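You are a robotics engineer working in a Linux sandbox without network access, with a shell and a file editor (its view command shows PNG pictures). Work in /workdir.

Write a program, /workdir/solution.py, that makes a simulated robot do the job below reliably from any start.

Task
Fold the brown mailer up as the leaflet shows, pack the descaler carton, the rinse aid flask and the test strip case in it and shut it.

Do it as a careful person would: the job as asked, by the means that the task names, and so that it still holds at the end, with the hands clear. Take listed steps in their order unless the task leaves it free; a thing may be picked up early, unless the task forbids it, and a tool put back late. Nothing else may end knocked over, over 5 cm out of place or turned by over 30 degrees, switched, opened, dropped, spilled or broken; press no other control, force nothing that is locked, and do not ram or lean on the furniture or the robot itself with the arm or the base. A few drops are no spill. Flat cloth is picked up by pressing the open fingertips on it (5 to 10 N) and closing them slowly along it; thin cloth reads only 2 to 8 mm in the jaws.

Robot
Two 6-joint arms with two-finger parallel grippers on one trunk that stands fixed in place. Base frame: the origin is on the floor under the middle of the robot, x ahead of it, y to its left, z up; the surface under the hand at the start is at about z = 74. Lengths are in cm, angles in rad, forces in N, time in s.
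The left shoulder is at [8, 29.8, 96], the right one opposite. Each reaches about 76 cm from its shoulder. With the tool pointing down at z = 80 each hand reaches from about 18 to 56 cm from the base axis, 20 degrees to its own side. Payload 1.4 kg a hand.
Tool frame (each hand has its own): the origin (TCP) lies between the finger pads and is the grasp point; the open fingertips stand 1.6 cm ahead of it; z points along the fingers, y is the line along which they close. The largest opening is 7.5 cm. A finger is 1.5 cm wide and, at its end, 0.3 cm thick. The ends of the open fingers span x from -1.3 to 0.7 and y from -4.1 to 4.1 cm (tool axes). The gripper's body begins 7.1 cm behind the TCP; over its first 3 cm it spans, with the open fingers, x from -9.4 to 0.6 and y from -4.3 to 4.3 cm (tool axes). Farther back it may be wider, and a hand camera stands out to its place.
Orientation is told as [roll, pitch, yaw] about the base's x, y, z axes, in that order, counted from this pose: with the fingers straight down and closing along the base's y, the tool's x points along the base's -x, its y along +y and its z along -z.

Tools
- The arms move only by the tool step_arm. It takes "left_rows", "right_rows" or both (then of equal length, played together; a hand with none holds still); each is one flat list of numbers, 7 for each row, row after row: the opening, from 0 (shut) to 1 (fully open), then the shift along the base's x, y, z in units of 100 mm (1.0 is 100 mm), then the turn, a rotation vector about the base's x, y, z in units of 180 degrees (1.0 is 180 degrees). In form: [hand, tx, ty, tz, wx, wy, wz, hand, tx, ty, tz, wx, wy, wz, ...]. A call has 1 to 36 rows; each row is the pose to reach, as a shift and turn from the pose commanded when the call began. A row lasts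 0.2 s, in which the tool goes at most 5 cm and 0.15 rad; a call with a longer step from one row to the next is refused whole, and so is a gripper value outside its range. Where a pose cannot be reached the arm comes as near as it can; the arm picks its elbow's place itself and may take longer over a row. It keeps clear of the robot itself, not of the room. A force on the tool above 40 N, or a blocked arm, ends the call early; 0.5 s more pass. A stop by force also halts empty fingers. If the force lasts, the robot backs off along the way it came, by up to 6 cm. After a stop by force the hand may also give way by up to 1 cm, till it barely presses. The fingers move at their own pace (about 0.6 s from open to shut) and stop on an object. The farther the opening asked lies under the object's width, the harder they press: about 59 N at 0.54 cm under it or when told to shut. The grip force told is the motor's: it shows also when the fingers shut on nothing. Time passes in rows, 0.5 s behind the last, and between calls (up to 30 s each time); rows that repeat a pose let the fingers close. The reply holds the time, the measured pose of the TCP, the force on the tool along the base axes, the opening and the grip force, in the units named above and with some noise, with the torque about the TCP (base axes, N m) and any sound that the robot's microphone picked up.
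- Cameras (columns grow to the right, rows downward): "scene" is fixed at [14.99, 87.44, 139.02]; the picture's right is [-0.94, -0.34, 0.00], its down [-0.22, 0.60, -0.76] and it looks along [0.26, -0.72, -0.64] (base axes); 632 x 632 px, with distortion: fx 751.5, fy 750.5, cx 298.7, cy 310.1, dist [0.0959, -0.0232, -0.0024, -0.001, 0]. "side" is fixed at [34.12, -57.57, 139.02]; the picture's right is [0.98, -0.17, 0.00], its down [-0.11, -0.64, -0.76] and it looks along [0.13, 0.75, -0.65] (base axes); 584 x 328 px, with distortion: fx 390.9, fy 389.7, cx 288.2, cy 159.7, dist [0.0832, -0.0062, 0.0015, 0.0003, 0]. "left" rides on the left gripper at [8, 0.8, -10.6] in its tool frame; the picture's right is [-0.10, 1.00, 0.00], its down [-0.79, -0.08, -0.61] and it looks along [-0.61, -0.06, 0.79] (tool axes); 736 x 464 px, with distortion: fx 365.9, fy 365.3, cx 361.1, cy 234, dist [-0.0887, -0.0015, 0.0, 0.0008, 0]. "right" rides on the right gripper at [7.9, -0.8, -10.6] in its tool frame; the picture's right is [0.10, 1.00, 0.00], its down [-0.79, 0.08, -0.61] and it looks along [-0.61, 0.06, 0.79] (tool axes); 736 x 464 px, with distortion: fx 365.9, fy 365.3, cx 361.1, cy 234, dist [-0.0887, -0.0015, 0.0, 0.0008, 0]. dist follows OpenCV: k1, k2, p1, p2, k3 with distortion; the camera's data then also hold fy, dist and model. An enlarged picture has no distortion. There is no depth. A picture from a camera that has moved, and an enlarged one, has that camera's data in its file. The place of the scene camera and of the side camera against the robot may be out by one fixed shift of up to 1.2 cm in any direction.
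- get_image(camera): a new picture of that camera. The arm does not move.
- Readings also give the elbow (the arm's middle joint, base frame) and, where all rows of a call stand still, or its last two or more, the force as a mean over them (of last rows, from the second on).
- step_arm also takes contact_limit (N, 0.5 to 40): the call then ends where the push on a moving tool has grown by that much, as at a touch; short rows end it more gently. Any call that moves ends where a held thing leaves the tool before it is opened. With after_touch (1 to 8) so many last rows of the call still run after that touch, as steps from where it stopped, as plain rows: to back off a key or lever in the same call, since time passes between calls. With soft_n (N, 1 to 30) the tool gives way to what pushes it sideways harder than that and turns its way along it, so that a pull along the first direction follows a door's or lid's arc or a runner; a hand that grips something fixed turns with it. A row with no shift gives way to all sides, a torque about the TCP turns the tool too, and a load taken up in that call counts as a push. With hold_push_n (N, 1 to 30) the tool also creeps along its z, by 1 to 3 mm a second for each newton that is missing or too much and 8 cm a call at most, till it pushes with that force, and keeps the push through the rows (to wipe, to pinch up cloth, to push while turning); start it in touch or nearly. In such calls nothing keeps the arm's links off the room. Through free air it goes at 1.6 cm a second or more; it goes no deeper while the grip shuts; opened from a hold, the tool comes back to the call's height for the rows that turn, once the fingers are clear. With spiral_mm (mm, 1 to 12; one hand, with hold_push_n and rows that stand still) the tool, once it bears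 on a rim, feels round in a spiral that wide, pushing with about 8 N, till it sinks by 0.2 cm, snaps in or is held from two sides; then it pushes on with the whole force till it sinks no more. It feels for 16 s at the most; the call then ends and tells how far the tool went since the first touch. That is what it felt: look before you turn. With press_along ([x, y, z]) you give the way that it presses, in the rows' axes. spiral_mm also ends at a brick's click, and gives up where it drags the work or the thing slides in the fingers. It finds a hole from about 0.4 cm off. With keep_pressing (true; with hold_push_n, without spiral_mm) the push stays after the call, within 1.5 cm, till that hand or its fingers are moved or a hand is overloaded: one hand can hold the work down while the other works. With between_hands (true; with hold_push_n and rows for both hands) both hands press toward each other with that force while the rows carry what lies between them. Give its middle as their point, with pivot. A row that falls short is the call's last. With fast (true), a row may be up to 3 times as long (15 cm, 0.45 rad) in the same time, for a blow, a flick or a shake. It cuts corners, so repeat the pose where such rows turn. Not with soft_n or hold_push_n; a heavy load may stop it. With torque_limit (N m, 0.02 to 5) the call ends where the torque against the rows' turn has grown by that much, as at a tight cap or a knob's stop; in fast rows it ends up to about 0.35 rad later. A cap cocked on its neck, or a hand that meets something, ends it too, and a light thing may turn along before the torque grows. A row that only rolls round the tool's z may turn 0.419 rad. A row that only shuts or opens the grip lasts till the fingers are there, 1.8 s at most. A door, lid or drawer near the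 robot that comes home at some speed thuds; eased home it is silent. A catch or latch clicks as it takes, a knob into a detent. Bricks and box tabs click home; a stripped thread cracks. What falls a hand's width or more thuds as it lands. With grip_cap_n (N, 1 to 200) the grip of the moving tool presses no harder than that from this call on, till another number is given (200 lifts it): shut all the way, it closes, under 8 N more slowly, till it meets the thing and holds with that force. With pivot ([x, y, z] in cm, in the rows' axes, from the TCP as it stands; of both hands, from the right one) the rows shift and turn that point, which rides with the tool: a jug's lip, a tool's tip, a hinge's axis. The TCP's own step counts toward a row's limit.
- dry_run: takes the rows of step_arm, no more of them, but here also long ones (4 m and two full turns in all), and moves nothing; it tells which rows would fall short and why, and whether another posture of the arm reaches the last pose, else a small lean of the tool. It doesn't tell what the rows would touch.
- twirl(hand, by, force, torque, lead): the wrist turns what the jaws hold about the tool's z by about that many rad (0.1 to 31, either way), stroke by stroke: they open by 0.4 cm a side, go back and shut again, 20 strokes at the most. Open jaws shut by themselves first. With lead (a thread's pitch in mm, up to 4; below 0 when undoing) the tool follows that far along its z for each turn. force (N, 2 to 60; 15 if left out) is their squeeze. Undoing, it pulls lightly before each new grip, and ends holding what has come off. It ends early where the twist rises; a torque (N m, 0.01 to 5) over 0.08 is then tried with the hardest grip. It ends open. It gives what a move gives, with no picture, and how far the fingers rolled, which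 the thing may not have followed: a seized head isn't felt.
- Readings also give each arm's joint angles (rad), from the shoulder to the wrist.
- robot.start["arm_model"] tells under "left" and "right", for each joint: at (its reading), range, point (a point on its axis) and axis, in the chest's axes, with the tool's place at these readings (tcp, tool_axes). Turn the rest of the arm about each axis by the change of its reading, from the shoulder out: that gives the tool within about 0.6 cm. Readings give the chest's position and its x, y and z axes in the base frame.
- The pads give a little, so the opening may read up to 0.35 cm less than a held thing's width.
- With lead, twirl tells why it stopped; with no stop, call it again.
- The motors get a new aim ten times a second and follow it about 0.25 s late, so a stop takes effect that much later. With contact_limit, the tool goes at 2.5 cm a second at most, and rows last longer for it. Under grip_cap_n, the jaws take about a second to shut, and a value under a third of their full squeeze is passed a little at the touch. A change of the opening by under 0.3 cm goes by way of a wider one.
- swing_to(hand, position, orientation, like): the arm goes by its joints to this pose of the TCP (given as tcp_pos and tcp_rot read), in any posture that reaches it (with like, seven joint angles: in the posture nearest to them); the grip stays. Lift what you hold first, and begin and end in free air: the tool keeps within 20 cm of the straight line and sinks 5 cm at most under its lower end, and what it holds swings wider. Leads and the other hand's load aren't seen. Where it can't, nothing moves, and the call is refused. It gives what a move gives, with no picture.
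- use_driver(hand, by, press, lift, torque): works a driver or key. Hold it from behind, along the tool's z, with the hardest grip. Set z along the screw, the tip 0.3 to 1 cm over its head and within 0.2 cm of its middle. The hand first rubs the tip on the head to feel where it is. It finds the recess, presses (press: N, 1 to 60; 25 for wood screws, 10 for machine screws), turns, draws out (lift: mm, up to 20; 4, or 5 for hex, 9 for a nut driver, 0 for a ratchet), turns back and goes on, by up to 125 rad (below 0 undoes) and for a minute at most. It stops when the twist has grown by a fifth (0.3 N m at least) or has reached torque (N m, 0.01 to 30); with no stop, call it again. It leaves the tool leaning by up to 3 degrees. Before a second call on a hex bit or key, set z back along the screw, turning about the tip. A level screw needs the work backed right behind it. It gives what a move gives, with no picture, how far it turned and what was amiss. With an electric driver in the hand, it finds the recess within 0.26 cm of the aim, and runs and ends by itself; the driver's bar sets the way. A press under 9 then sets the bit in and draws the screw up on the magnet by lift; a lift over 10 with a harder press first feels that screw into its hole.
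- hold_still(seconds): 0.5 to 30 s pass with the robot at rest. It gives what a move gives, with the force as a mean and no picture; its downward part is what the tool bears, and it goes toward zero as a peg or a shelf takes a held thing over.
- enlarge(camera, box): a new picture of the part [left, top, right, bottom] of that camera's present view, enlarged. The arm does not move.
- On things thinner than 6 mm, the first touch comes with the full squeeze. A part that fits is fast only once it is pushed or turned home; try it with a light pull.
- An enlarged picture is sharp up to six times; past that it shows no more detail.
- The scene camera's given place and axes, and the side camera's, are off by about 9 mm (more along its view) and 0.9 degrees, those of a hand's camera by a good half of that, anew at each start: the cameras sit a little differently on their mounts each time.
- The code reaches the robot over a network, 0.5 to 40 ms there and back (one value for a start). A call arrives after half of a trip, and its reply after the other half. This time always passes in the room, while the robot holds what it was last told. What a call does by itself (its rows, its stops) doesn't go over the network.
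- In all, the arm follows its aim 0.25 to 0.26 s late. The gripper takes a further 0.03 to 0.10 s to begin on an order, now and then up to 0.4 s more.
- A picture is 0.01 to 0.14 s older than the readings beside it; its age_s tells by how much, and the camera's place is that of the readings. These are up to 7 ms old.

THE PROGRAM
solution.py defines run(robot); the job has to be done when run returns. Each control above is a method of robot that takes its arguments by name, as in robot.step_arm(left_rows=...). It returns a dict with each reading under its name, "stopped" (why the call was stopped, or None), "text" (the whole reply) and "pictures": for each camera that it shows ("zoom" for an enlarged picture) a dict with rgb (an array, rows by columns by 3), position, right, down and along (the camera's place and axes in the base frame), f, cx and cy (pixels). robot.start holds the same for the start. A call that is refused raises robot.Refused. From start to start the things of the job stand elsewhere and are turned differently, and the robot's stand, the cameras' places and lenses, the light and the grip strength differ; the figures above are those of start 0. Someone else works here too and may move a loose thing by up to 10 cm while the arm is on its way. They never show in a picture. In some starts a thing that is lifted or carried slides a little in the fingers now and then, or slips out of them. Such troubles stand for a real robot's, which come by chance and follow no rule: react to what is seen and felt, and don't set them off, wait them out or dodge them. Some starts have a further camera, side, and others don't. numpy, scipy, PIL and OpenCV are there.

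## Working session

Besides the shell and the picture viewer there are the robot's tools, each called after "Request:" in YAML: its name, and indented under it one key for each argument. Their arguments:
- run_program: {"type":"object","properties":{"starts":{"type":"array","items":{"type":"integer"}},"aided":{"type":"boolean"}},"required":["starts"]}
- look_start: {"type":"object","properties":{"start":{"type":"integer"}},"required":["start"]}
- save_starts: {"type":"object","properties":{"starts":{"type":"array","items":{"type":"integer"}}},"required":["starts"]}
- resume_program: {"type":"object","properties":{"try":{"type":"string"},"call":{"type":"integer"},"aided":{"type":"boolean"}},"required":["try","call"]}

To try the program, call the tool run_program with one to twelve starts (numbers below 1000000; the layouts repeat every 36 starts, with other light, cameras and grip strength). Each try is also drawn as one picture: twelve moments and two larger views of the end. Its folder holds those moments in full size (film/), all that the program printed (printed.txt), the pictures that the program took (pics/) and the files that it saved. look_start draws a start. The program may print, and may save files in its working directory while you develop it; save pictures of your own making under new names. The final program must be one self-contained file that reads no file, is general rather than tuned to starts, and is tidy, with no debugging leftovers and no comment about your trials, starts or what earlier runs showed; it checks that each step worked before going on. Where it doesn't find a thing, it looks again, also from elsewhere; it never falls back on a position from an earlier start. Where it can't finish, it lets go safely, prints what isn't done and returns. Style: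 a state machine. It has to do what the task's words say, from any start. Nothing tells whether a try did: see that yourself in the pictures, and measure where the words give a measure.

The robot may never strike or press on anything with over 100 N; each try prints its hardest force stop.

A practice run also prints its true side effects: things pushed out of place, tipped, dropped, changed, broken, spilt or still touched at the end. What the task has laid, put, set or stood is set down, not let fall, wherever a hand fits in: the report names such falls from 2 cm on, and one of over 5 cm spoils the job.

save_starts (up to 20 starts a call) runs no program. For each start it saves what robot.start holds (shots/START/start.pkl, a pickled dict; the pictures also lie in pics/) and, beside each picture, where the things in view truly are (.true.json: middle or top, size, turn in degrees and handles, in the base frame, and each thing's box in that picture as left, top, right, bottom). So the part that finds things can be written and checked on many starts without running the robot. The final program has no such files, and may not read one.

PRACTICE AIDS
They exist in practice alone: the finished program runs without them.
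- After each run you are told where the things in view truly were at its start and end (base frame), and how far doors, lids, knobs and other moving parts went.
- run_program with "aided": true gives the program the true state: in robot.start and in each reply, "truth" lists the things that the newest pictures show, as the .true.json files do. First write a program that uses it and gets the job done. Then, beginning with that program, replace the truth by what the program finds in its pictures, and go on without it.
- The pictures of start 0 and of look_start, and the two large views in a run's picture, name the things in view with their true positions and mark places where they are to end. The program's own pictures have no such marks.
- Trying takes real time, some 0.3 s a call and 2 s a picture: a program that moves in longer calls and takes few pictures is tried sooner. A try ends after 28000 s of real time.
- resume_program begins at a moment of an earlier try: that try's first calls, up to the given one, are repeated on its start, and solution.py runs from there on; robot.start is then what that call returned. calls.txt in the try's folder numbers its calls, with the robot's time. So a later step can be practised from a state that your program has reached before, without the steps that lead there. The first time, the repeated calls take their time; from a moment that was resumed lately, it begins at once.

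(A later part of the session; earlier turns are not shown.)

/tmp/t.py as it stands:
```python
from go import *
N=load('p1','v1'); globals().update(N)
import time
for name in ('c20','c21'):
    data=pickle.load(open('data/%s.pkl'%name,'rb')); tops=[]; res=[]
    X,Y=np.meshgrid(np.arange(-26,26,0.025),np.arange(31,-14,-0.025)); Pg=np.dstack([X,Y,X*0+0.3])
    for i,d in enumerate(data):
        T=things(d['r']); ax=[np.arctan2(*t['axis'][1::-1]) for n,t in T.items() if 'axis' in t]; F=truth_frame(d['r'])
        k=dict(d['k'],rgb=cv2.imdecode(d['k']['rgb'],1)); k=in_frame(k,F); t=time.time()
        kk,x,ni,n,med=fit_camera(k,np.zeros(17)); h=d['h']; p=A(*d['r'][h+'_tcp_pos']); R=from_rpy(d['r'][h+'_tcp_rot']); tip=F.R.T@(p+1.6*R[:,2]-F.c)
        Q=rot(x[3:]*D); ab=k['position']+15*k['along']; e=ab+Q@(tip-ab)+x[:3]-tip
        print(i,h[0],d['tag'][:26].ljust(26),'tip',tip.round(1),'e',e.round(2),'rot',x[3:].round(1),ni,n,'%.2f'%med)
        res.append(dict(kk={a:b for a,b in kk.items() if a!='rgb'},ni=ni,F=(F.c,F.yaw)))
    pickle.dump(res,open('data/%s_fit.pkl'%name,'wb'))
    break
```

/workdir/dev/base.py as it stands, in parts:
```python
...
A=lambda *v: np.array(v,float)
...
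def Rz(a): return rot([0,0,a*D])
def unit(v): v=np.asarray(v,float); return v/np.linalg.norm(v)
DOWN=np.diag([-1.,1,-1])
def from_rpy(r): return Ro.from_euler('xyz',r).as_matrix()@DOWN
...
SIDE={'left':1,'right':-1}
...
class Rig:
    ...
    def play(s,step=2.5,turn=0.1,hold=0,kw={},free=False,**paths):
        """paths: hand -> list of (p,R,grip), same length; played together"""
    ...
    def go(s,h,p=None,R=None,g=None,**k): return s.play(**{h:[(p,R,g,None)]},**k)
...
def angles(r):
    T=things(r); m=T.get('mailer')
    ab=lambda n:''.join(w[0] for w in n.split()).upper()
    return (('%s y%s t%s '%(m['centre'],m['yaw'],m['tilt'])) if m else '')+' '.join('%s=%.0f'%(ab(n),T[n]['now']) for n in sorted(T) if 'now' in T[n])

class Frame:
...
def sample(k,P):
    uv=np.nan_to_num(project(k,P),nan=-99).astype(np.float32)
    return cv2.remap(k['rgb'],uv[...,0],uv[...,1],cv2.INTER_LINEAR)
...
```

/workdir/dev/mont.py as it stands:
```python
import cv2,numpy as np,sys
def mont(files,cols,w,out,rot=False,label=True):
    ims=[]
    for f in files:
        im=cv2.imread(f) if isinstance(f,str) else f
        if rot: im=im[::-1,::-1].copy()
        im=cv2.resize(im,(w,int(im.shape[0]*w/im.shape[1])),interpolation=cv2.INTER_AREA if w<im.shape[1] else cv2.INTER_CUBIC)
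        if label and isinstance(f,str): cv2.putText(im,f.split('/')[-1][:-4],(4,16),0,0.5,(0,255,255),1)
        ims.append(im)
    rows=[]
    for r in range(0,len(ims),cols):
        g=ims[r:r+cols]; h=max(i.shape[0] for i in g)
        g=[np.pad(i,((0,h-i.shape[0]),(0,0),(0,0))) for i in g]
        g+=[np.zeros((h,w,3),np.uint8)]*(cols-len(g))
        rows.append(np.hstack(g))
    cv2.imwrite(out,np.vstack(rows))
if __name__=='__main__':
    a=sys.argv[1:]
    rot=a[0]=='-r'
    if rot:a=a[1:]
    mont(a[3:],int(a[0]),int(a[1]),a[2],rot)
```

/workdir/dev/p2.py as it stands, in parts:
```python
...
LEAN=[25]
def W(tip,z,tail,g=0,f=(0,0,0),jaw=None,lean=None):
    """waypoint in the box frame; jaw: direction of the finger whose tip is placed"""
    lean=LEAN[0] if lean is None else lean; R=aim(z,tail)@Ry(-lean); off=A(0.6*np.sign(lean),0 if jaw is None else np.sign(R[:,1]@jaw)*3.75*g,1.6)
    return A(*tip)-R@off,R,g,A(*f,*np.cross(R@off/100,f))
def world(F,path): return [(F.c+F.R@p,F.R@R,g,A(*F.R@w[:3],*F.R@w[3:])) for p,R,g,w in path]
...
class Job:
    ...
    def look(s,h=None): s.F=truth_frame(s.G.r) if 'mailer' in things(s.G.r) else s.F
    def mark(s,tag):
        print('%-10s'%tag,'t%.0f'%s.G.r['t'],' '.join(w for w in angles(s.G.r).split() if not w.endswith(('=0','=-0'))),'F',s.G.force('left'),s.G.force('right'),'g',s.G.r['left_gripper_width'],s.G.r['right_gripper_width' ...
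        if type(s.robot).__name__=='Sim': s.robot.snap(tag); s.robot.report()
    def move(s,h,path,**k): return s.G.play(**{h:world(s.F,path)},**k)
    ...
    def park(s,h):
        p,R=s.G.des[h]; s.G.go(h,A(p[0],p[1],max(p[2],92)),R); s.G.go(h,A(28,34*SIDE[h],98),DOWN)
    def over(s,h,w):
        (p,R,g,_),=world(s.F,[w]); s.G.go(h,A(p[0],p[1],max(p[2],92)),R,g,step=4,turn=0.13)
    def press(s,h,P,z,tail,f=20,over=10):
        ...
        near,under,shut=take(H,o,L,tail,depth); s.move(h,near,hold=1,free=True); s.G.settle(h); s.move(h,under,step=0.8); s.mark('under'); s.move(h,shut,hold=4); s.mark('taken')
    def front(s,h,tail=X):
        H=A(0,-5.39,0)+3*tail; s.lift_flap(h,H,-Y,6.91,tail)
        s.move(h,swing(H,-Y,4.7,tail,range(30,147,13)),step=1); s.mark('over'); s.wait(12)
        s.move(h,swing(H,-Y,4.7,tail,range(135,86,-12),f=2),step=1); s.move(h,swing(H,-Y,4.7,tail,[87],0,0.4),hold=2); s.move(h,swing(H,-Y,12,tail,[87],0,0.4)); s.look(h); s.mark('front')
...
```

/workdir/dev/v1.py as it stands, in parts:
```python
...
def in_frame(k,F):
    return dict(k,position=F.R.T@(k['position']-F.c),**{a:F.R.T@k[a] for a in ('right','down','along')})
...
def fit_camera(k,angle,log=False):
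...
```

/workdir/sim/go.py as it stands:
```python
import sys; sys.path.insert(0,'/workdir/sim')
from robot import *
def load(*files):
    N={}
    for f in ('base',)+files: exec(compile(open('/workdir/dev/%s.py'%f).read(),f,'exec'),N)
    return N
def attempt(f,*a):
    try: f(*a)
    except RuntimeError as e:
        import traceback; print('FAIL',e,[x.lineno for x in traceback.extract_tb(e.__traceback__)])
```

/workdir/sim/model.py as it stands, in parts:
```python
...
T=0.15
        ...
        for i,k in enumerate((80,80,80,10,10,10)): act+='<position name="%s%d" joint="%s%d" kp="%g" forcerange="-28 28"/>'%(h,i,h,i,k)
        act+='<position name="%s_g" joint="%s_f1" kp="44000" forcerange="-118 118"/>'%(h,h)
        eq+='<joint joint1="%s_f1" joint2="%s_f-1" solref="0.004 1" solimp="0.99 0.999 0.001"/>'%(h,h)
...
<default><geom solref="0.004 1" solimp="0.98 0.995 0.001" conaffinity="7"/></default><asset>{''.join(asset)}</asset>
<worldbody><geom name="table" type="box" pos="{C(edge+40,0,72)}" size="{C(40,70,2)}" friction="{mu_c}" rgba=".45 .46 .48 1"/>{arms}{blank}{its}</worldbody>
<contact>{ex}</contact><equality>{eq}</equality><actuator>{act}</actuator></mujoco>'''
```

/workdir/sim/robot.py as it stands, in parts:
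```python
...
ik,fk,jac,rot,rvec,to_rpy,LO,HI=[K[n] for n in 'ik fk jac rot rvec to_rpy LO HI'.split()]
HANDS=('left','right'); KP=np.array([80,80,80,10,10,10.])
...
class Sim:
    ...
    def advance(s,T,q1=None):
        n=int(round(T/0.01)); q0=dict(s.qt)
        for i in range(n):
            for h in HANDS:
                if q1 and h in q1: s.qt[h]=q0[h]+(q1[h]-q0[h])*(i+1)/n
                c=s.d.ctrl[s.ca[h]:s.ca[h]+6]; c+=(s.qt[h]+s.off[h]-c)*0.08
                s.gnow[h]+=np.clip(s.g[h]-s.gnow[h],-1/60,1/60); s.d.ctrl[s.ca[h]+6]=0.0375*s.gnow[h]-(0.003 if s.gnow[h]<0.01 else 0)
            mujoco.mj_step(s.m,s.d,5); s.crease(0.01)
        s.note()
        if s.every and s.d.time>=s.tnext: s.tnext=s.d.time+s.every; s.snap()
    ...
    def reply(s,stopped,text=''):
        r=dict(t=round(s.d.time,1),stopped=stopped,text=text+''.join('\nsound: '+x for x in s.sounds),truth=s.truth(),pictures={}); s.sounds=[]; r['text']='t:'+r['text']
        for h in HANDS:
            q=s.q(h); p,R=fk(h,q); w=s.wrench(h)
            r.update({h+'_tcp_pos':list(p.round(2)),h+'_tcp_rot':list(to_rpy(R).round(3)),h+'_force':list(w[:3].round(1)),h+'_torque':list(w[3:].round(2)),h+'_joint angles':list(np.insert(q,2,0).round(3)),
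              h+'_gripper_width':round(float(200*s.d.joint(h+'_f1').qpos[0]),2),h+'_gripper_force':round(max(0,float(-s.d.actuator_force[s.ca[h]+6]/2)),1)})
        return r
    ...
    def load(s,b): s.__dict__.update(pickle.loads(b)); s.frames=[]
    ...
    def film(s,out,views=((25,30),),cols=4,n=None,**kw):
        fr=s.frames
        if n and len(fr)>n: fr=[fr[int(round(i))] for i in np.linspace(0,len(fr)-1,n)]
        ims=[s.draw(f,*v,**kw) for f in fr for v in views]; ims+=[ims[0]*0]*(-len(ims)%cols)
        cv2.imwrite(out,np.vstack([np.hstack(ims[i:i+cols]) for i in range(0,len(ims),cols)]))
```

View /workdir/view/a.png

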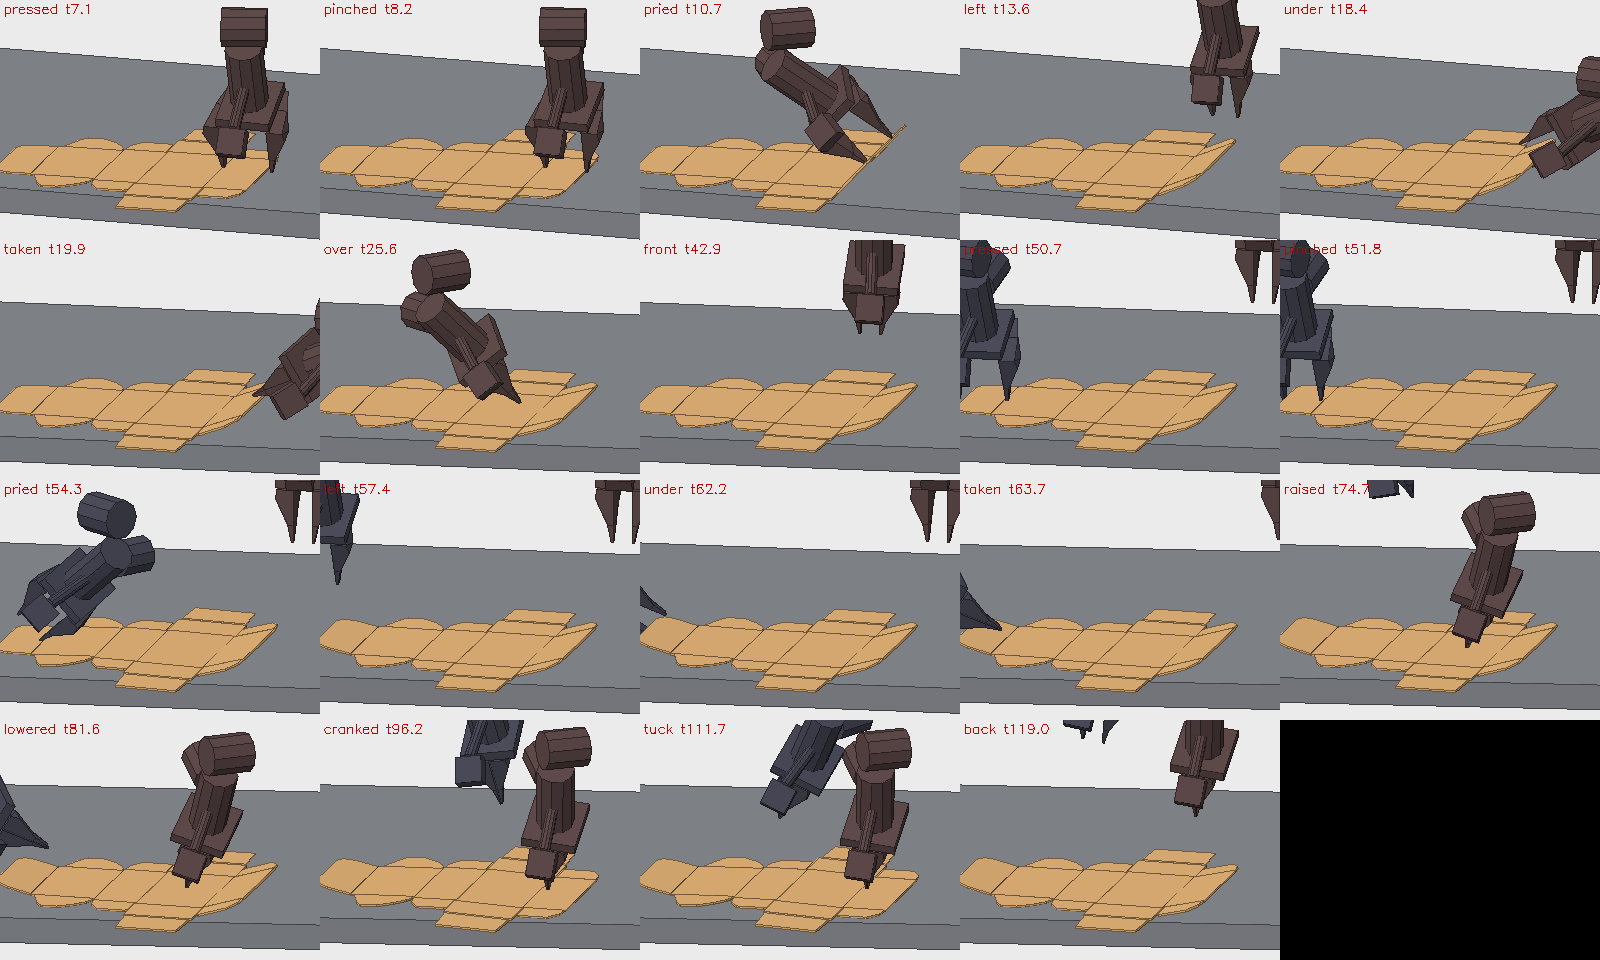

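```bash
cd /workdir; cat dev/e5.py; cat dev/t.py; sim/run - <<'E'
import pickle
d=pickle.load(open('data/c20.pkl','rb')); print(type(d),len(d)); x=d[0]
def sh(x,n=0):
    if isinstance(x,dict): return {k:sh(v,n+1) for k,v in x.items() if k not in('truth','text','rgb')}
    if isinstance(x,(list,tuple)): return [sh(v,n+1) for v in x[:8]]
    return getattr(x,'shape',x) if getattr(x,'size',1)>9 else x
print(sh(x)); f=pickle.load(open('data/c20_fit.pkl','rb')); print(type(f),len(f)); print(sh(f[0]))
st=pickle.load(open('shots/20/start.pkl','rb')); print(st['arm_model']['left'])
E
```

```text
def run(robot):
    s=Job(robot); G=s.G; out=[]
    def rec(h,tag):
        r=robot.get_image(camera=h); k=dict(r['pictures'][h]); k['rgb']=cv2.imencode('.png',k['rgb'])[1]
        out.append(dict(h=h,tag=tag,k=k,r={a:b for a,b in G.r.items() if a not in('pictures','text')},cmd=G.cmd[h],des=G.des[h]))
    for h,sg in (('left',-1),('right',1)):
        o=HAND[-sg]; G.go(o,A(26,36*sg,98),DOWN,0)
        tail=lambda a:(sn(a),cs(a),0)
        for tip,t,x,y in (((0,-6,14),0,0,0),((0,-6,5),0,0,0),((sg*12,-6,8),0,0,0),((sg*22,0,8),0,0,0),((-sg*5,-4,8),0,0,0),((0,-4,8),-sg*80,0,0),((sg*8,0,8),sg*50,0,0),((0,0,8),0,sg*30,0),((0,0,8),0,sg*55,0),((0,0,8),0,0,-28),((sg*6,0,8),0,sg*30,-28),((0,-6,14),0,0,0)):
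            try: s.move(h,[s.at(tip,lean(tail(t),x,y))],hold=2,free=True); rec(h,'air %s %s %s %s'%(tip,t,x,y))
            except RuntimeError as e: print(e)
        for x,y in ((0,0),(sg*45,0),(0,-28)):
            R=lean(BACK,x,y); s.move(h,[s.at((0,-2,4),R)]); s.move(h,[s.at((0,-2,1),R)],hold=2); rec(h,'near %s %s'%(x,y))
            for f in (3,12,22,0):
                s.move(h,[s.at((0,-2,0.3),R,f=(0,0,-f))],step=0.5,hold=2); rec(h,'press %s %s %s'%(x,y,f))
            s.move(h,[s.at((0,-2,6),R)])
        s.move(h,[s.at((sg*15,-8,20),lean(BACK))])
    pickle.dump(out,open('data.pkl','wb'))
from base import *
import json
k={a:(np.array(b) if isinstance(b,list) else b) for a,b in json.load(open('../runs/003_start0/pics/006_zoom.json')).items()}
k['rgb']=cv2.imread('../runs/003_start0/pics/006_zoom.png')
F=Frame((40.9,17.5),122)
S=36
Y,X=np.meshgrid(np.arange(31,-14,-1/S),np.arange(-16,27,1/S),indexing='ij')
def rect(P): return sample(k,P)
P=F.c+np.stack([X,Y,X*0+0.3],-1)@F.R.T
im=rect(P)
im=np.clip(im*1.5,0,255).astype(np.uint8)
for x in range(-15,27,5): cv2.line(im,((x+16)*S,0),((x+16)*S,20),(0,255,0),1); cv2.putText(im,str(x),((x+16)*S,35),0,0.5,(0,255,0))
cv2.imwrite('../view/a.png',im); print(im.shape)
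<class 'list'> 53
{'h': 'left', 'tag': 'air (0, -6, 14) 0 0 0', 'k': {'position': array([ 27.35,  -2.99, 100.43]), 'right': array([-0.0231,  0.9997, -0.0043]), 'down': array([0.8017, 0.021 , 0.5974]), 'along': array([ 0.5973,  0.0103, -0.8019]), 'f': 365.9, 'cx': 361.1, 'cy': 234.0, 'fy': 365.3, 'dist': array([-0.0887, -0.0015,  0.    ,  0.0008,  0.    ]), 'model': 'radial', 'age_s': 0.04}, 'r': {'stopped': None, 't': 7.1, 'left_tcp_pos': [35.15, -2.84, 89.66], 'left_tcp_rot': [-0.002, 0.018, 0.12], 'left_force': [-4.0, 4.5, -1.5], 'left_mean force': [-3.63, 3.77, -0.77], 'left_torque': [-0.06, 0.03, -0.05], 'left_gripper_width': 0.0, 'left_gripper_force': 42.9, 'left_joint angles': [0.761, 0.834, 0.0, 0.979, 1.337, 1.557, 0.881], 'left_elbow': [21.63, 15.18, 113.86], 'right_tcp_pos': [26.08, -36.12, 98.09], 'right_tcp_rot': [-0.011, -0.012, 0.0], 'right_force': [-0.3, 0.8, 0.5], 'right_mean force': [-0.26, 0.42, 1.6], 'right_torque': [0.02, 0.03, -0.04], 'right_gripper_width': 0.0, 'right_gripper_force': 41.7, 'right_joint angles': [-0.241, -0.089, 0.0, 1.906, 1.311, 1.578, -0.241], 'right_elbow': [5.82, -30.13, 122.29], "left joints allow a turn about the tool's z of": [2.967, -1.047], 'chest position': [-0.0, -0.01, 96.01], 'chest axes': [[1.0, 0.0, 0.0], [0.0, 1.0, 0.0], [0.0, 0.0, 1.0]]}, 'cmd': [array([35.30863823, -3.05701463, 89.11684514]), array([[-0.99153095, -0.12793009, -0.02236657],
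       [-0.12811265,  0.99173546,  0.00692325],
       [ 0.02129603,  0.00973006, -0.99972586]])], 'des': [array([35.64472309, -2.83121606, 89.6       ]), array([[-9.92546152e-01, -1.21869343e-01, -3.72869108e-20],
       [-1.21869343e-01,  9.92546152e-01,  3.39268887e-19],
       [-2.84314252e-19,  3.00673170e-20, -1.00000000e+00]])]}
<class 'list'> 53
{'kk': {'position': array([ -0.89096459, -13.47674481,  26.57776543]), 'right': array([-0.99582841,  0.09053667,  0.00900458]), 'down': array([0.07800629, 0.7974501 , 0.59836361]), 'along': array([ 0.04704476,  0.5965528 , -0.80114202]), 'f': 365.9, 'cx': 361.1, 'cy': 234.0, 'fy': 365.3, 'dist': array([-0.0887, -0.0015,  0.    ,  0.0008,  0.    ]), 'model': 'radial', 'age_s': 0.04}, 'ni': np.int64(332), 'F': [array([41.6, -2.1, 74. ]), -83.0]}
{'at': [-0.44611, 0.42691, 0.0, 1.41756, 1.28596, 1.58162, -0.43354], 'range': [[-2.58309, 3.01942], [-1.53589, 2.05949], [0.0, 0.0], [0.03491, 3.05433], [-1.53589, 1.53589], [0.03491, 3.10669], [-2.05949, 2.05949]], 'point': [[6.0, 30.0, -4.09], [7.81, 30.86, 0.0], [7.81, 30.86, 0.0], [17.67, 35.58, 24.03], [40.41, 46.45, 23.19], [44.05, 48.19, 15.83], [40.5, 46.54, 12.26]], 'axis': [[0.0, 0.0, -1.0], [-0.4314, 0.9022, 0.0], [0.0, 0.0, 0.0], [-0.4314, 0.9022, 0.0], [-0.4314, 0.9022, 0.0], [0.9021, 0.4314, 0.0112], [-0.0054, -0.0146, 0.9999]], 'slides': [False, False, False, False, False, False, False], 'tcp': [36.17, 46.68, -0.87], 'tool_axes': [[-0.9999, -0.0124, -0.0055], [-0.0125, 0.9998, 0.0146], [0.0054, 0.0146, -0.9999]]}
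```

```bash
cd /workdir; cat > sim/cal.py <<'E'
from go import *
import os,sys
from scipy.optimize import least_squares
N=load('v1'); globals().update({k:v for k,v in N.items() if k[0]!='_'})
TR={20:((41.6,-2.1),-83),21:((37.1,1.7),-85)}
def data(n):
    d=pickle.load(open('data/c%d.pkl'%n,'rb')); f='data/c%d_fit.pkl'%n; F=Frame(*TR[n])
    if not os.path.exists(f):
        out=[]
        for e in d:
            k=dict(e['k'],rgb=cv2.imdecode(e['k']['rgb'],1)); kk,x,ni,na,med=fit_camera(in_frame(k,F),np.zeros(len(NAMES))); kk.pop('rgb'); out.append(dict(kk=kk,ni=ni))
        pickle.dump(out,open(f,'wb'))
    return d,pickle.load(open(f,'rb')),F
M=lambda k:np.c_[k['right'],k['down'],k['along']]
def grav(h,q):
    """gravity torques of a rough mass model"""
    a=q[1]; f=q[1]+q[2]-FORE_A; J=jac(h,q,(-3.5,0,-11))
    t=J[2]*0.01*9.8*1.2
    t[1]+=-9.8*(0.264*np.sin(a)*(0.7+1.0+0.8)+0.252*np.sin(f)*(0.5+0.8)); t[2]+=-9.8*0.252*np.sin(f)*(0.5+0.8)
    return -t
if __name__=='__main__':
  for n in (20,21):
    d,fit,F=data(n)
    for mode in ('mount','off','off+sag','off+sag+lash'):
        rows=[]
        for e,f in zip(d,fit):
            if e['tag'].startswith('press') or f['ni']<100: continue
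            h=e['h']; q=np.delete(e['r'][h+'_joint angles'],2); p,R=A(*e['r'][h+'_tcp_pos']),from_rpy(e['r'][h+'_tcp_rot']); qq=ik(h,p,R)
            rows.append((h,qq,R.T@(e['k']['position']-p),R.T@M(e['k']),f['kk'],grav(h,qq),np.sign(ik(h,*e['cmd'])-qq),e['tag']))
        def res(x,show=False):
            out=[]; B=Frame(F.c[:2]+x[:2],F.yaw+x[2])
            for h,q,cp,cR,kk,g,dr,tag in rows:
                o=3+(h=='right')*12; dq=x[o:o+6]*('off' in mode)+('sag' in mode)*x[27:33]*g+('lash' in mode)*x[33:39]*np.tanh(g/0.1)
                p,R=fk(h,q+dq*D); Q=rot(x[o+9:o+12]*D); c=p+R@(cp+x[o+6:o+9]); C=R@Q@cR
                c2=B.c+B.R@kk['position']; C2=B.R@M(kk); tip=cR.T@(A(0,0,1.6)-cp)
                out.append(np.r_[(c+C@tip)-(c2+C2@tip),rvec(C@C2.T)/D*0.25])
            if show: return np.array(out)
            return np.r_[np.ravel(out),x*0.03,x[:2]*1.0,x[2]*0.2]
        x=least_squares(res,np.zeros(39)).x; r=res(x,True)
        print(n,mode,'n',len(rows),'tip rms',r[:,:3].std(0),'max',abs(r[:,:3]).max(),'rot',r[:,3:].std(0)*4)
        if 'sag' in mode: print('  box',x[:3],'L',x[3:15],'\n  R',x[15:27],'\n  sag',x[27:33],'lash',x[33:39])
E
time sim/run sim/cal.py
```

```text
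20 mount n 29 tip rms [0.14 0.19 0.19] max 0.4220809784675481 rot [0.36 0.34 0.22]
20 off n 29 tip rms [0.08 0.11 0.11] max 0.32358429481756446 rot [0.29 0.32 0.22]
20 off+sag n 29 tip rms [0.07 0.11 0.11] max 0.2529022172925153 rot [0.28 0.3  0.21]
  box [-0.07  0.08  0.05] L [-0.49 -0.5   0.67 -0.31 -0.21 -0.12 -0.53  0.12 -0.56 -0.45 -0.27  0.04] 
  R [-0.6  -0.52  0.48 -0.13 -0.97  0.41 -0.09  0.32 -0.15 -0.07 -0.26  0.29] 
  sag [ 0.    0.06 -0.03  0.29 -0.54  1.12] lash [0. 0. 0. 0. 0. 0.]
20 off+sag+lash n 29 tip rms [0.07 0.1  0.11] max 0.2571849086234721 rot [0.28 0.31 0.2 ]
  box [-0.08  0.08  0.06] L [-0.48 -0.16  0.3  -0.27 -0.18 -0.11 -0.54  0.11 -0.55 -0.41 -0.29  0.01] 
  R [-0.6  -0.18  0.09 -0.04 -0.98  0.41 -0.1   0.32 -0.13 -0.08 -0.31  0.29] 
  sag [ 0.    0.05 -0.03  0.16 -0.29 -0.54] lash [-0.   -0.34  0.39  0.06 -0.09  0.36]
21 mount n 30 tip rms [0.35 0.39 0.24] max 1.1634453978700954 rot [0.89 0.88 0.72]
21 off n 30 tip rms [0.12 0.16 0.12] max 0.4862535464134927 rot [0.23 0.34 0.27]
21 off+sag n 30 tip rms [0.11 0.16 0.12] max 0.4108623488619587 rot [0.3  0.26 0.27]
  box [-0.69  0.09 -0.02] L [-0.88  0.66 -0.64  3.54  0.87  0.45  0.24 -0.06 -0.04  0.26  0.12 -0.37] 
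  R [-0.81  0.01  0.18  1.98 -1.01 -1.67  0.61 -0.27  0.16  0.41  0.15 -2.09] 
  sag [-0.    0.04 -0.06  0.77 -0.38  0.09] lash [0. 0. 0. 0. 0. 0.]
21 off+sag+lash n 30 tip rms [0.11 0.16 0.12] max 0.3875493575584068 rot [0.31 0.27 0.27]
  box [-0.68  0.1  -0.01] L [-0.9   0.48 -0.51  3.65  0.93  0.43  0.25 -0.07 -0.05  0.32  0.16 -0.41] 
  R [-0.82 -0.15  0.28  2.12 -0.99 -1.66  0.62 -0.27  0.17  0.37  0.16 -2.12] 
  sag [-0.    0.03 -0.05  0.21 -0.57 -0.3 ] lash [ 0.    0.33 -0.23  0.24  0.06  0.13]
real	0m10.972s
user	0m10.176s
sys	0m0.748s
```

```bash
cd /workdir
sim/run - <<'E'
s=open('sim/model.py').read()
s=s.replace('''g='contype="%d" conaffinity="%d" rgba="%s" friction="%g"\'''','''g='priority="1" solimp="0.999 0.9999 0.0005" contype="%d" conaffinity="%d" rgba="%s" friction="%g"\'''')
s=s.replace('kp="44000" forcerange="-118 118"','kp="44000" forcerange="-90 118"')
open('sim/model.py','w').write(s)
s=open('sim/robot.py').read()
s=s.replace("-(0.003 if s.gnow[h]<0.01 else 0)","-(0.0006 if s.gnow[h]<0.01 else 0)")
open('sim/robot.py','w').write(s)
s=open('dev/p2.py').read()
s=s.replace("    def front(s,h,tail=X):",'''    def shift(s,h,c,yaw,P,tail,f=9):
        """slide the blank under two fingertips at P"""
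        P=A(*P,0.3); w=lambda z,f=(0,0,0):W(P+z*Z,-Z,tail,1,f,lean=0); F0=s.F
        s.over(h,w(8)); s.move(h,[w(8),w(1)],hold=1,free=True); s.move(h,[w(0,-3*Z),w(0,-f*Z)],step=0.5)
        n=int(max(abs(yaw-F0.yaw)/8,np.linalg.norm(A(*c)-F0.c[:2])/2,1))+1; path=[]
        Fs=[Frame(F0.c[:2]+(A(*c)-F0.c[:2])*u,F0.yaw+(yaw-F0.yaw)*u) for u in np.linspace(0,1,n+1)]
        for a,b in zip(Fs,Fs[1:]):
            path+=world(b,[w(0,-f*Z+0.4*f*b.R.T@unit(b.P(*P)-a.P(*P)))])
        s.G.play(**{h:path},step=1.2,turn=0.08,hold=2); s.F=Fs[-1]
        s.move(h,[w(0,-f*Z),w(0),w(1.5)],step=0.8); s.move(h,[w(10)]); s.look(h); s.mark('shifted')
    def front(s,h,tail=X):''')
open('dev/p2.py','w').write(s)
E
cat > sim/t2.py <<'E'
from go import *
N=load('p2'); globals().update({k:v for k,v in N.items() if k[0]!='_'})
LEAN[0]=28
r=Sim((41.6,-2.1),-83,edge=29,err=0,seed=1); s=Job(r); s.G.go('right',A(30,-30,96),DOWN)
attempt(s.shift,'left',(41,-11),3,(-9.82,0),X); s.park('left')
attempt(s.front,'right'); s.G.go('right',A(34,-30,96),DOWN)
attempt(s.back,'left')
r.film('view/a.png',views=((-75,15),),cols=5,span=50,W=320,H=240,at=(0,4,8))
E
time sim/run sim/t2.py
```

```text
shifted    t16 [39.7, -7.7, 74.2] y-52 t0 F [-16.7  24.6  -8.3] [-1.9  1.5  5.6] g 7.5 7.5Traceback (most recent call last):
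  File "/workdir/sim/t2.py", line 5, in <module>
    attempt(s.shift,'left',(41,-11),3,(-9.82,0),X); s.park('left')
                                                    ~~~~~~^^^^^^^^
  File "p2", line 50, in park
  File "base", line 115, in go
  File "base", line 91, in play
RuntimeError: out of reach left [ 31.19 -11.51  87.93] [0.95 1.15 0.45 1.54 1.57 1.  ]

real	0m2.116s
user	0m2.051s
sys	0m0.042s
```

```bash
cd /workdir; sim/run - <<'E'
s=open('dev/p2.py').read()
a=s.index("    def shift(s,h"); b=s.index("    def front(s,h")
s=s[:a]+'''    def shift(s,c,yaw,f=10):
        """slide the flat blank under one fingertip of each hand"""
        F0=s.F; turn=yaw-F0.yaw; Wd=Frame((0,0),0); n=int(max(abs(turn)/8,np.linalg.norm(A(*c)-F0.c[:2])/2))+2
        pts={h:[A(*(F0.c[:2]+(A(*c)-F0.c[:2])*u),0.3)+Rz(turn*(u-0.5))@A(0,10.5*SIDE[h],0) for u in np.linspace(0,1,n)] for h in HANDS}
        def w(h,P,f=(0,0,0)):
            u=A(P[0]-6,P[1]-30*SIDE[h],0); return world(Wd,[W(P,-Z,unit(unit(u)+0.5*X),0,f,lean=np.interp(np.linalg.norm(u),(34,50),(0,30)))])[0]
        both=lambda make,**k:s.G.play(**{h:make(h) for h in HANDS},**k)
        both(lambda h:[w(h,pts[h][0]+14*Z)],step=4,turn=0.13); both(lambda h:[w(h,pts[h][0]+Z)],hold=1,free=True)
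        both(lambda h:[w(h,pts[h][0],-3*Z),w(h,pts[h][0],-f*Z)]+[w(h,b,-f*Z+0.45*f*unit(b-a)) for a,b in zip(pts[h],pts[h][1:])],step=1,hold=2)
        both(lambda h:[w(h,pts[h][-1],-f*Z),w(h,pts[h][-1]),w(h,pts[h][-1]+1.5*Z)],step=0.8); both(lambda h:[w(h,pts[h][-1]+14*Z)]); s.look(); s.mark('shifted')
'''+s[b:]
s=s.replace("p,R=s.G.des[h]; s.G.go(h,A(p[0],p[1],max(p[2],92)),R); s.G.go(h,A(28,34*SIDE[h],98),DOWN)","p,R=s.G.des[h]; s.G.go(h,A(p[0],p[1],max(p[2],88)),R); s.G.go(h,A(30,34*SIDE[h],96),DOWN,step=4,turn=0.13)")
s=s.replace("s.G.go(h,A(p[0],p[1],max(p[2],92)),R,g,step=4,turn=0.13)","s.G.go(h,A(p[0],p[1],max(p[2],86)),R,g,step=4,turn=0.13)")
open('dev/p2.py','w').write(s)
E
cat > sim/t2.py <<'E'
from go import *
N=load('p2'); globals().update({k:v for k,v in N.items() if k[0]!='_'})
LEAN[0]=28
r=Sim((41.6,-2.1),-83,edge=29,err=0,seed=1); s=Job(r)
attempt(s.shift,(41,-11),3); s.park('left')
attempt(s.front,'right'); s.G.go('right',A(34,-30,96),DOWN)
attempt(s.back,'left')
r.film('view/a.png',views=((-75,15),),cols=5,span=50,W=320,H=240,at=(0,4,8))
E
time sim/run sim/t2.py
```

```text
shifted    t14 [41.4, -7.3, 74.2] y-54 t0 F [-0.5  1.9 -5.4] [-1.9  0.3 -5.4] g -0.07 -0.07
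pressed    t23 [41.5, -7.3, 74.2] y-54 t0 F [-11.4  -3.2  -4.6] [ 2.1  3.9 20.3] g -0.07 7.48
pinched    t24 [41.5, -7.3, 74.2] y-54 t0 F [-11.4  -3.2  -4.5] [ 0.6  2.3 18.9] g -0.07 6.3
FAIL out of reach right [ 37.04 -13.9   78.12] [0.6  1.15 1.05 1.59 2.08 1.54] [8, 74, 61, 47, 91]
FAIL out of reach left [59.33 10.48 86.91] [ 0.32  1.23  0.35  1.18  1.33 -0.49] [8, 78, 60, 52, 115, 91]
real	0m3.963s
user	0m3.901s
sys	0m0.044s
```

View /workdir/view/a.png

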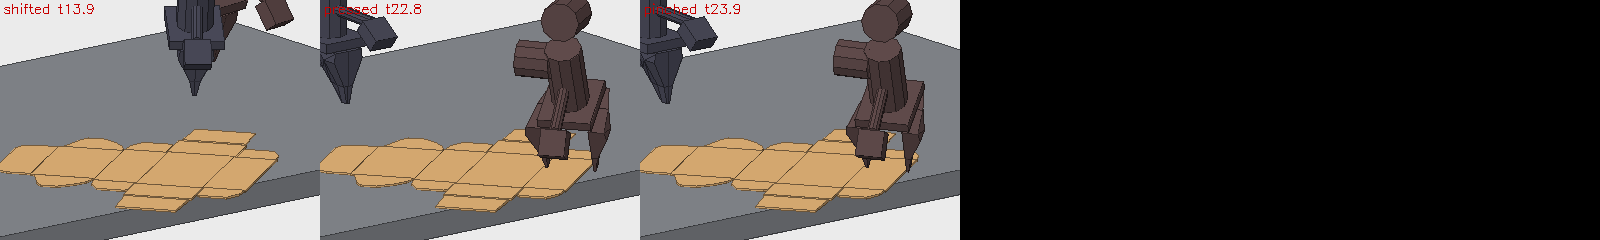

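```bash
cd /workdir; cat > sim/t3.py <<'E'
from go import *
N=load('p2'); globals().update({k:v for k,v in N.items() if k[0]!='_'})
r=Sim((41.6,-2.1),-83,edge=29,err=0,seed=1); s=Job(r)
old=r.note; seen={}
def note():
    f=np.zeros(6)
    for i,c in enumerate(r.d.contact):
        a,b=r.m.geom(c.geom1).name,r.m.geom(c.geom2).name; mujoco.mj_contactForce(r.m,r.d,i,f)
        if abs(c.frame[2])<0.8 and f[0]>0.5 and (a,b) not in seen: seen[a,b]=1; print(r.d.time,a,b,c.pos*100,c.frame[:3],f[0],angles(r.reply(None))[:30])
r.note=note
attempt(s.shift,(41,-11),3)
E
sim/run sim/t3.py; sim/run - <<'E'
from base import *
import glob,json,pickle
from mont import mont
ims=[]
for n in (20,24,30,5,14,35,0,19):
    st=pickle.load(open('shots/%d/start.pkl'%n,'rb'))
    Y,X=np.meshgrid(np.arange(80,-80,-0.4),np.arange(110,0,-0.4)); P=np.stack([X,Y,X*0+74],-1)
    for c in ('scene','side'):
        im=sample(st['pictures'][c],P)[...,::-1].copy()
        for x in range(20,101,20): cv2.putText(im,str(x),(0,int((110-x)/0.4)+4),0,0.4,(0,255,0))
        for y in range(-60,61,20): cv2.putText(im,str(y),(int((80-y)/0.4)-8,270),0,0.4,(0,255,0))
        cv2.putText(im,'%d %s'%(n,c),(150,12),0,0.5,(0,255,255)); ims.append(im)
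mont(ims,4,400,'view/a.png')
E
```

```text
7.399999999999407 right_tip-1 right_front_ear [ 39.91 -17.28  74.3 ] [-0.91 -0.39 -0.1 ] 8.585834864827326 [40.9, -5.3, 74.2] y-67 t0 BW=
shifted    t14 [41.4, -7.3, 74.2] y-54 t0 F [-0.5  1.9 -5.4] [-1.9  0.3 -5.4] g -0.07 -0.07
```

View /workdir/view/a.png

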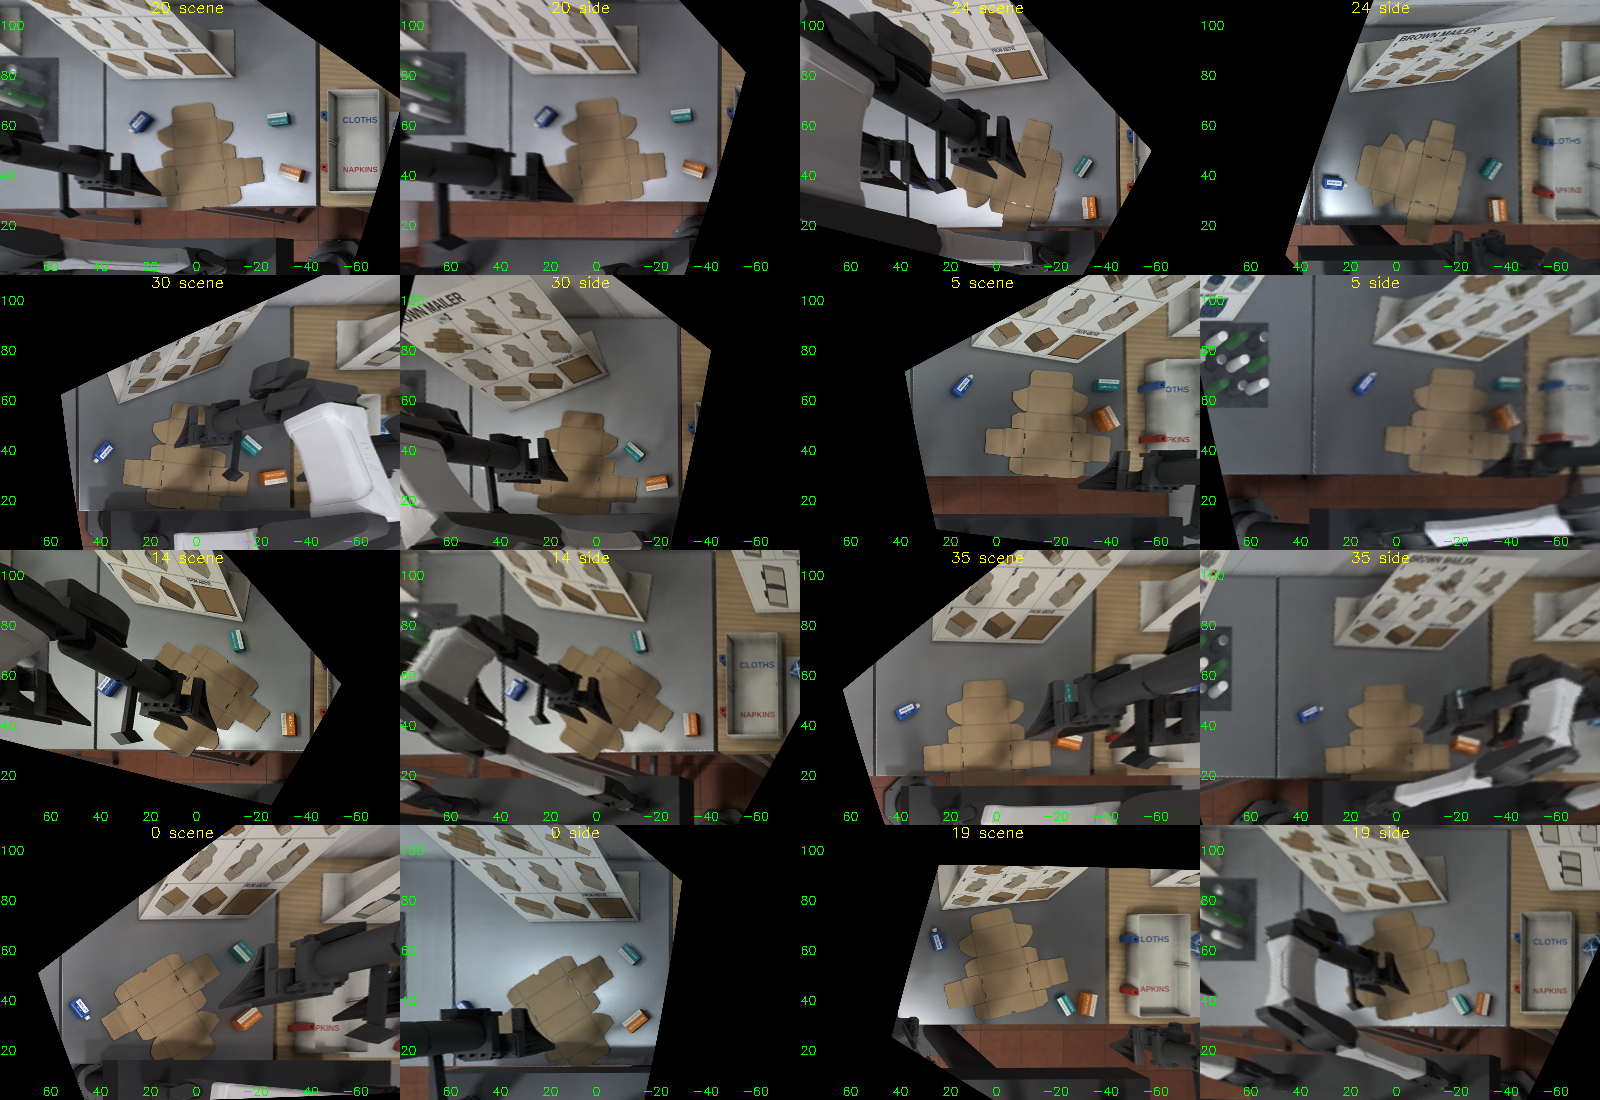

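```bash
cd /workdir; cat > sim/t3.py <<'E'
from go import *
N=load('p2'); globals().update({k:v for k,v in N.items() if k[0]!='_'})
r=Sim((41.6,-2.1),-83,edge=29,err=0,seed=1); s=Job(r)
old=r.note; seen={}
def note():
    f=np.zeros(6); out={}
    if not 5<r.d.time<10.5: return
    for i,c in enumerate(r.d.contact):
        a,b=r.m.geom(c.geom1).name,r.m.geom(c.geom2).name; mujoco.mj_contactForce(r.m,r.d,i,f)
        if f[0]>0.3: out.setdefault(a+'/'+b,[]).append((round(f[0],1),round(np.hypot(f[1],f[2]),1)))
    print('%.1f'%r.d.time,angles(r.reply(None))[:26],fk('left',r.q('left'))[0],fk('right',r.q('right'))[0],str(out).replace('np.float64',''))
r.note=note
attempt(s.shift,(41,-11),3)
E
sim/run sim/t3.py | cut -c1-420 | awk 'NR%2'
```

```text
5.2 [41.6, -2.1, 74.2] y-83 t0 [48.02  5.91 76.  ] [34.86 -9.93 75.91] {'table/base': [((12.1), (5.0)), ((4.1), (0.8))], 'table/front_wall': [((3.1), (1.4)), ((4.2), (1.9))], 'table/left_front_ear': [((1.9), (0.8))], 'table/back_wall': [((1.8), (0.8))], 'left_tip-1/back_wall': [((5.6), (5.1))], 'right_tip-1/front_wall': [((21.2), (6.9))]}
5.6 [41.4, -2.4, 74.2] y-81 t0 [47.09  5.92 76.01] [ 35.42 -10.96  75.91] {'table/base': [((1.8), (0.8)), ((2.9), (1.3)), ((6.0), (2.7)), ((2.2), (1.0))], 'table/front_wall': [((3.0), (1.4)), ((0.9), (0.4)), ((0.8), (0.4)), ((2.6), (1.2))], 'table/right_front_ear': [((1.5), (0.7)), ((2.7), (1.2))], 'table/back_wall': [((1.0), (0.4)), ((1.0), (0.5)), ((1.3), (0.6)), ((1.1), (0.5))], 'table/right_back_ear': [((0.4), (0
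6.0 [41.2, -3.1, 74.2] y-78 t0 [45.61  5.7  76.03] [ 36.69 -12.79  75.91] {'table/base': [((3.8), (1.7)), ((7.7), (3.5))], 'table/front_wall': [((3.8), (1.7)), ((2.4), (1.1)), ((2.4), (1.1)), ((1.7), (0.8))], 'table/right_front_ear': [((1.1), (0.5)), ((1.5), (0.7))], 'table/back_wall': [((5.6), (2.5))], 'table/lid': [((1.5), (0.7))], 'table/right_outer_wall': [((2.6), (1.2)), ((7.6), (3.4))], 'left_tip1/back_wall': [
6.4 [41.1, -3.7, 74.2] y-75 t0 [44.13  5.37 76.02] [ 37.83 -14.28  75.91] {'table/base': [((20.8), (9.4)), ((1.3), (0.6)), ((2.5), (1.1))], 'table/back_wall': [((0.4), (0.2)), ((16.2), (7.3))], 'table/right_outer_wall': [((1.7), (0.8))], 'left_tip1/base': [((2.8), (2.5)), ((4.2), (3.7))], 'left_tip1/back_wall': [((4.7), (4.2)), ((0.5), (0.4))], 'left_tip-1/base': [((8.2), (6.3)), ((18.5), (15.9))], 'left_tip-1/back_w
6.8 [41.0, -4.4, 74.2] y-71 t0 [42.61  4.85 76.03] [ 38.82 -15.44  75.92] {'table/base': [((0.8), (0.4)), ((13.4), (6.0))], 'table/right_front_ear': [((3.4), (1.5))], 'table/right_outer_wall': [((8.7), (3.9))], 'right_tip-1/right_front_ear': [((26.2), (12.6))]}
7.2 [40.9, -5.0, 74.2] y-68 t0 [41.01  4.15 76.03] [ 39.85 -16.52  75.93] {'table/base': [((0.9), (0.4)), ((9.4), (4.2))], 'table/right_front_ear': [((1.3), (0.6)), ((3.0), (1.3))], 'table/right_outer_wall': [((6.2), (2.8))], 'right_tip-1/right_front_ear': [((20.7), (9.8))]}
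7.6 [40.9, -5.6, 74.2] y-65 t0 [39.37  3.28 76.03] [ 40.89 -17.38  75.94] {'table/base': [((0.3), (0.1)), ((1.2), (0.6))], 'table/front_wall': [((0.4), (0.2))], 'right_tip-1/right_outer_wall': [((2.2), (1.4))]}
8.0 [41.0, -6.1, 74.2] y-63 t0 [37.63  2.17 76.  ] [ 41.92 -18.03  75.95] {'left_tip1/base': [((0.8), (0.8))]}
8.4 [41.1, -6.4, 74.2] y-61 t0 [36.46  1.21 76.02] [ 42.77 -18.44  75.96] {'table/base': [((8.3), (3.8))], 'table/front_wall': [((4.2), (1.9))], 'table/right_front_ear': [((2.0), (0.9))], 'table/right_outer_wall': [((5.4), (2.4)), ((4.2), (1.9)), ((1.5), (0.7))], 'table/right_wall_top': [((1.8), (0.8))], 'right_tip-1/right_outer_wall': [((27.9), (12.6))]}
8.8 [41.1, -6.6, 74.2] y-59 t0 [35.74  0.47 76.02] [ 43.31 -18.65  75.97] {'table/base': [((5.1), (2.3))], 'table/right_outer_wall': [((7.3), (3.3)), ((3.2), (1.5)), ((1.7), (0.8))], 'table/right_wall_top': [((1.5), (0.7))], 'right_tip-1/right_outer_wall': [((19.0), (9.0))]}
9.2 [41.2, -6.9, 74.2] y-57 t0 [34.95 -0.51 76.01] [ 44.16 -18.87  75.97] {'table/base': [((12.1), (5.4)), ((2.4), (1.1))], 'table/front_wall': [((6.4), (2.9))], 'table/right_front_ear': [((3.1), (1.4))], 'table/right_outer_wall': [((7.8), (3.5)), ((7.3), (3.3)), ((1.1), (0.5)), ((1.5), (0.7))], 'table/right_wall_top': [((3.3), (1.5))], 'table/right_inner_wall': [((1.4), (0.6))], 'right_tip-1/right_outer_wall': [((45
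9.6 [41.3, -7.2, 74.2] y-55 t0 [34.38 -1.43 76.01] [ 44.86 -19.01  75.98] {'table/base': [((8.1), (3.6)), ((10.5), (4.7)), ((6.3), (2.8)), ((2.0), (0.9))], 'table/front_wall': [((5.8), (2.6)), ((0.3), (0.1))], 'table/right_front_ear': [((1.2), (0.5))], 'table/right_outer_wall': [((3.2), (1.5)), ((5.5), (2.5))], 'table/right_wall_top': [((1.5), (0.7)), ((0.5), (0.2))], 'table/left_outer_wall': [((6.7), (3.0))], 'left_
10.0 [41.4, -7.3, 74.2] y-54 t0 [34.14 -1.83 76.02] [ 45.22 -19.03  75.98] {'table/base': [((1.9), (0.9)), ((5.2), (2.4)), ((4.3), (1.9)), ((1.0), (0.4))], 'table/front_wall': [((2.4), (1.1)), ((2.9), (1.3))], 'table/right_front_ear': [((1.0), (0.4))], 'table/left_front_ear': [((0.8), (0.4))], 'table/right_outer_wall': [((2.8), (1.3)), ((0.7), (0.3))], 'table/right_wall_top': [((2.7), (1.2)), ((1.5), (0.7))], 'table/
```

```bash
cd /workdir; sed -i 's|<geom name="table" type="box"|<geom name="table" solmix="1000" solref="0.008 1" solimp="0.95 0.99 0.002" type="box"|' sim/model.py; time sim/run sim/t2.py
```

```text
shifted    t14 [41.3, -9.4, 74.2] y-36 t0 F [-0.3  2.  -5.4] [-1.7 -0.2 -5.4] g -0.07 -0.07
pressed    t22 [41.5, -9.3, 74.1] y-36 t0 F [-11.4  -3.2  -4.6] [-0.2  2.  21.5] g -0.07 7.48
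pinched    t24 [41.5, -9.3, 74.2] y-36 t0 F [-11.4  -3.2  -4.5] [-0.2  1.9 20.3] g -0.07 6.3
FAIL out of reach right [ 39.59 -16.48  78.46] [0.6  1.23 0.96 1.62 2.29 1.27] [8, 74, 61, 47, 91]
pressed    t32 [41.4, -9.4, 74.2] y-36 t0 F [-19.4   5.   15.6] [-12.8   1.3  -3.8] g 7.49 6.31
pinched    t33 [41.2, -9.7, 74.2] y-36 t0 F [-14.7   4.6  15.3] [-12.7   1.3  -3.8] g 5.64 6.31
pried      t35 [41.0, -9.9, 74.3] y-36 t1 FW=1 LOW=-1 L=-3 TF=2 F [ 1.5 -2.6 15.9] [-12.7   1.3  -3.7] g 4.9 6.31
left       t38 [40.9, -9.9, 74.2] y-36 t0 TF=8 F [-20.5   4.7  -2.1] [-12.6   1.3  -3.7] g 3.75 6.31
FAIL out of reach left [58.55 14.76 82.78] [ 0.11  1.35  0.35  1.2   0.91 -0.3 ] [8, 78, 62, 47, 91]
real	0m4.736s
user	0m4.677s
sys	0m0.051s
```

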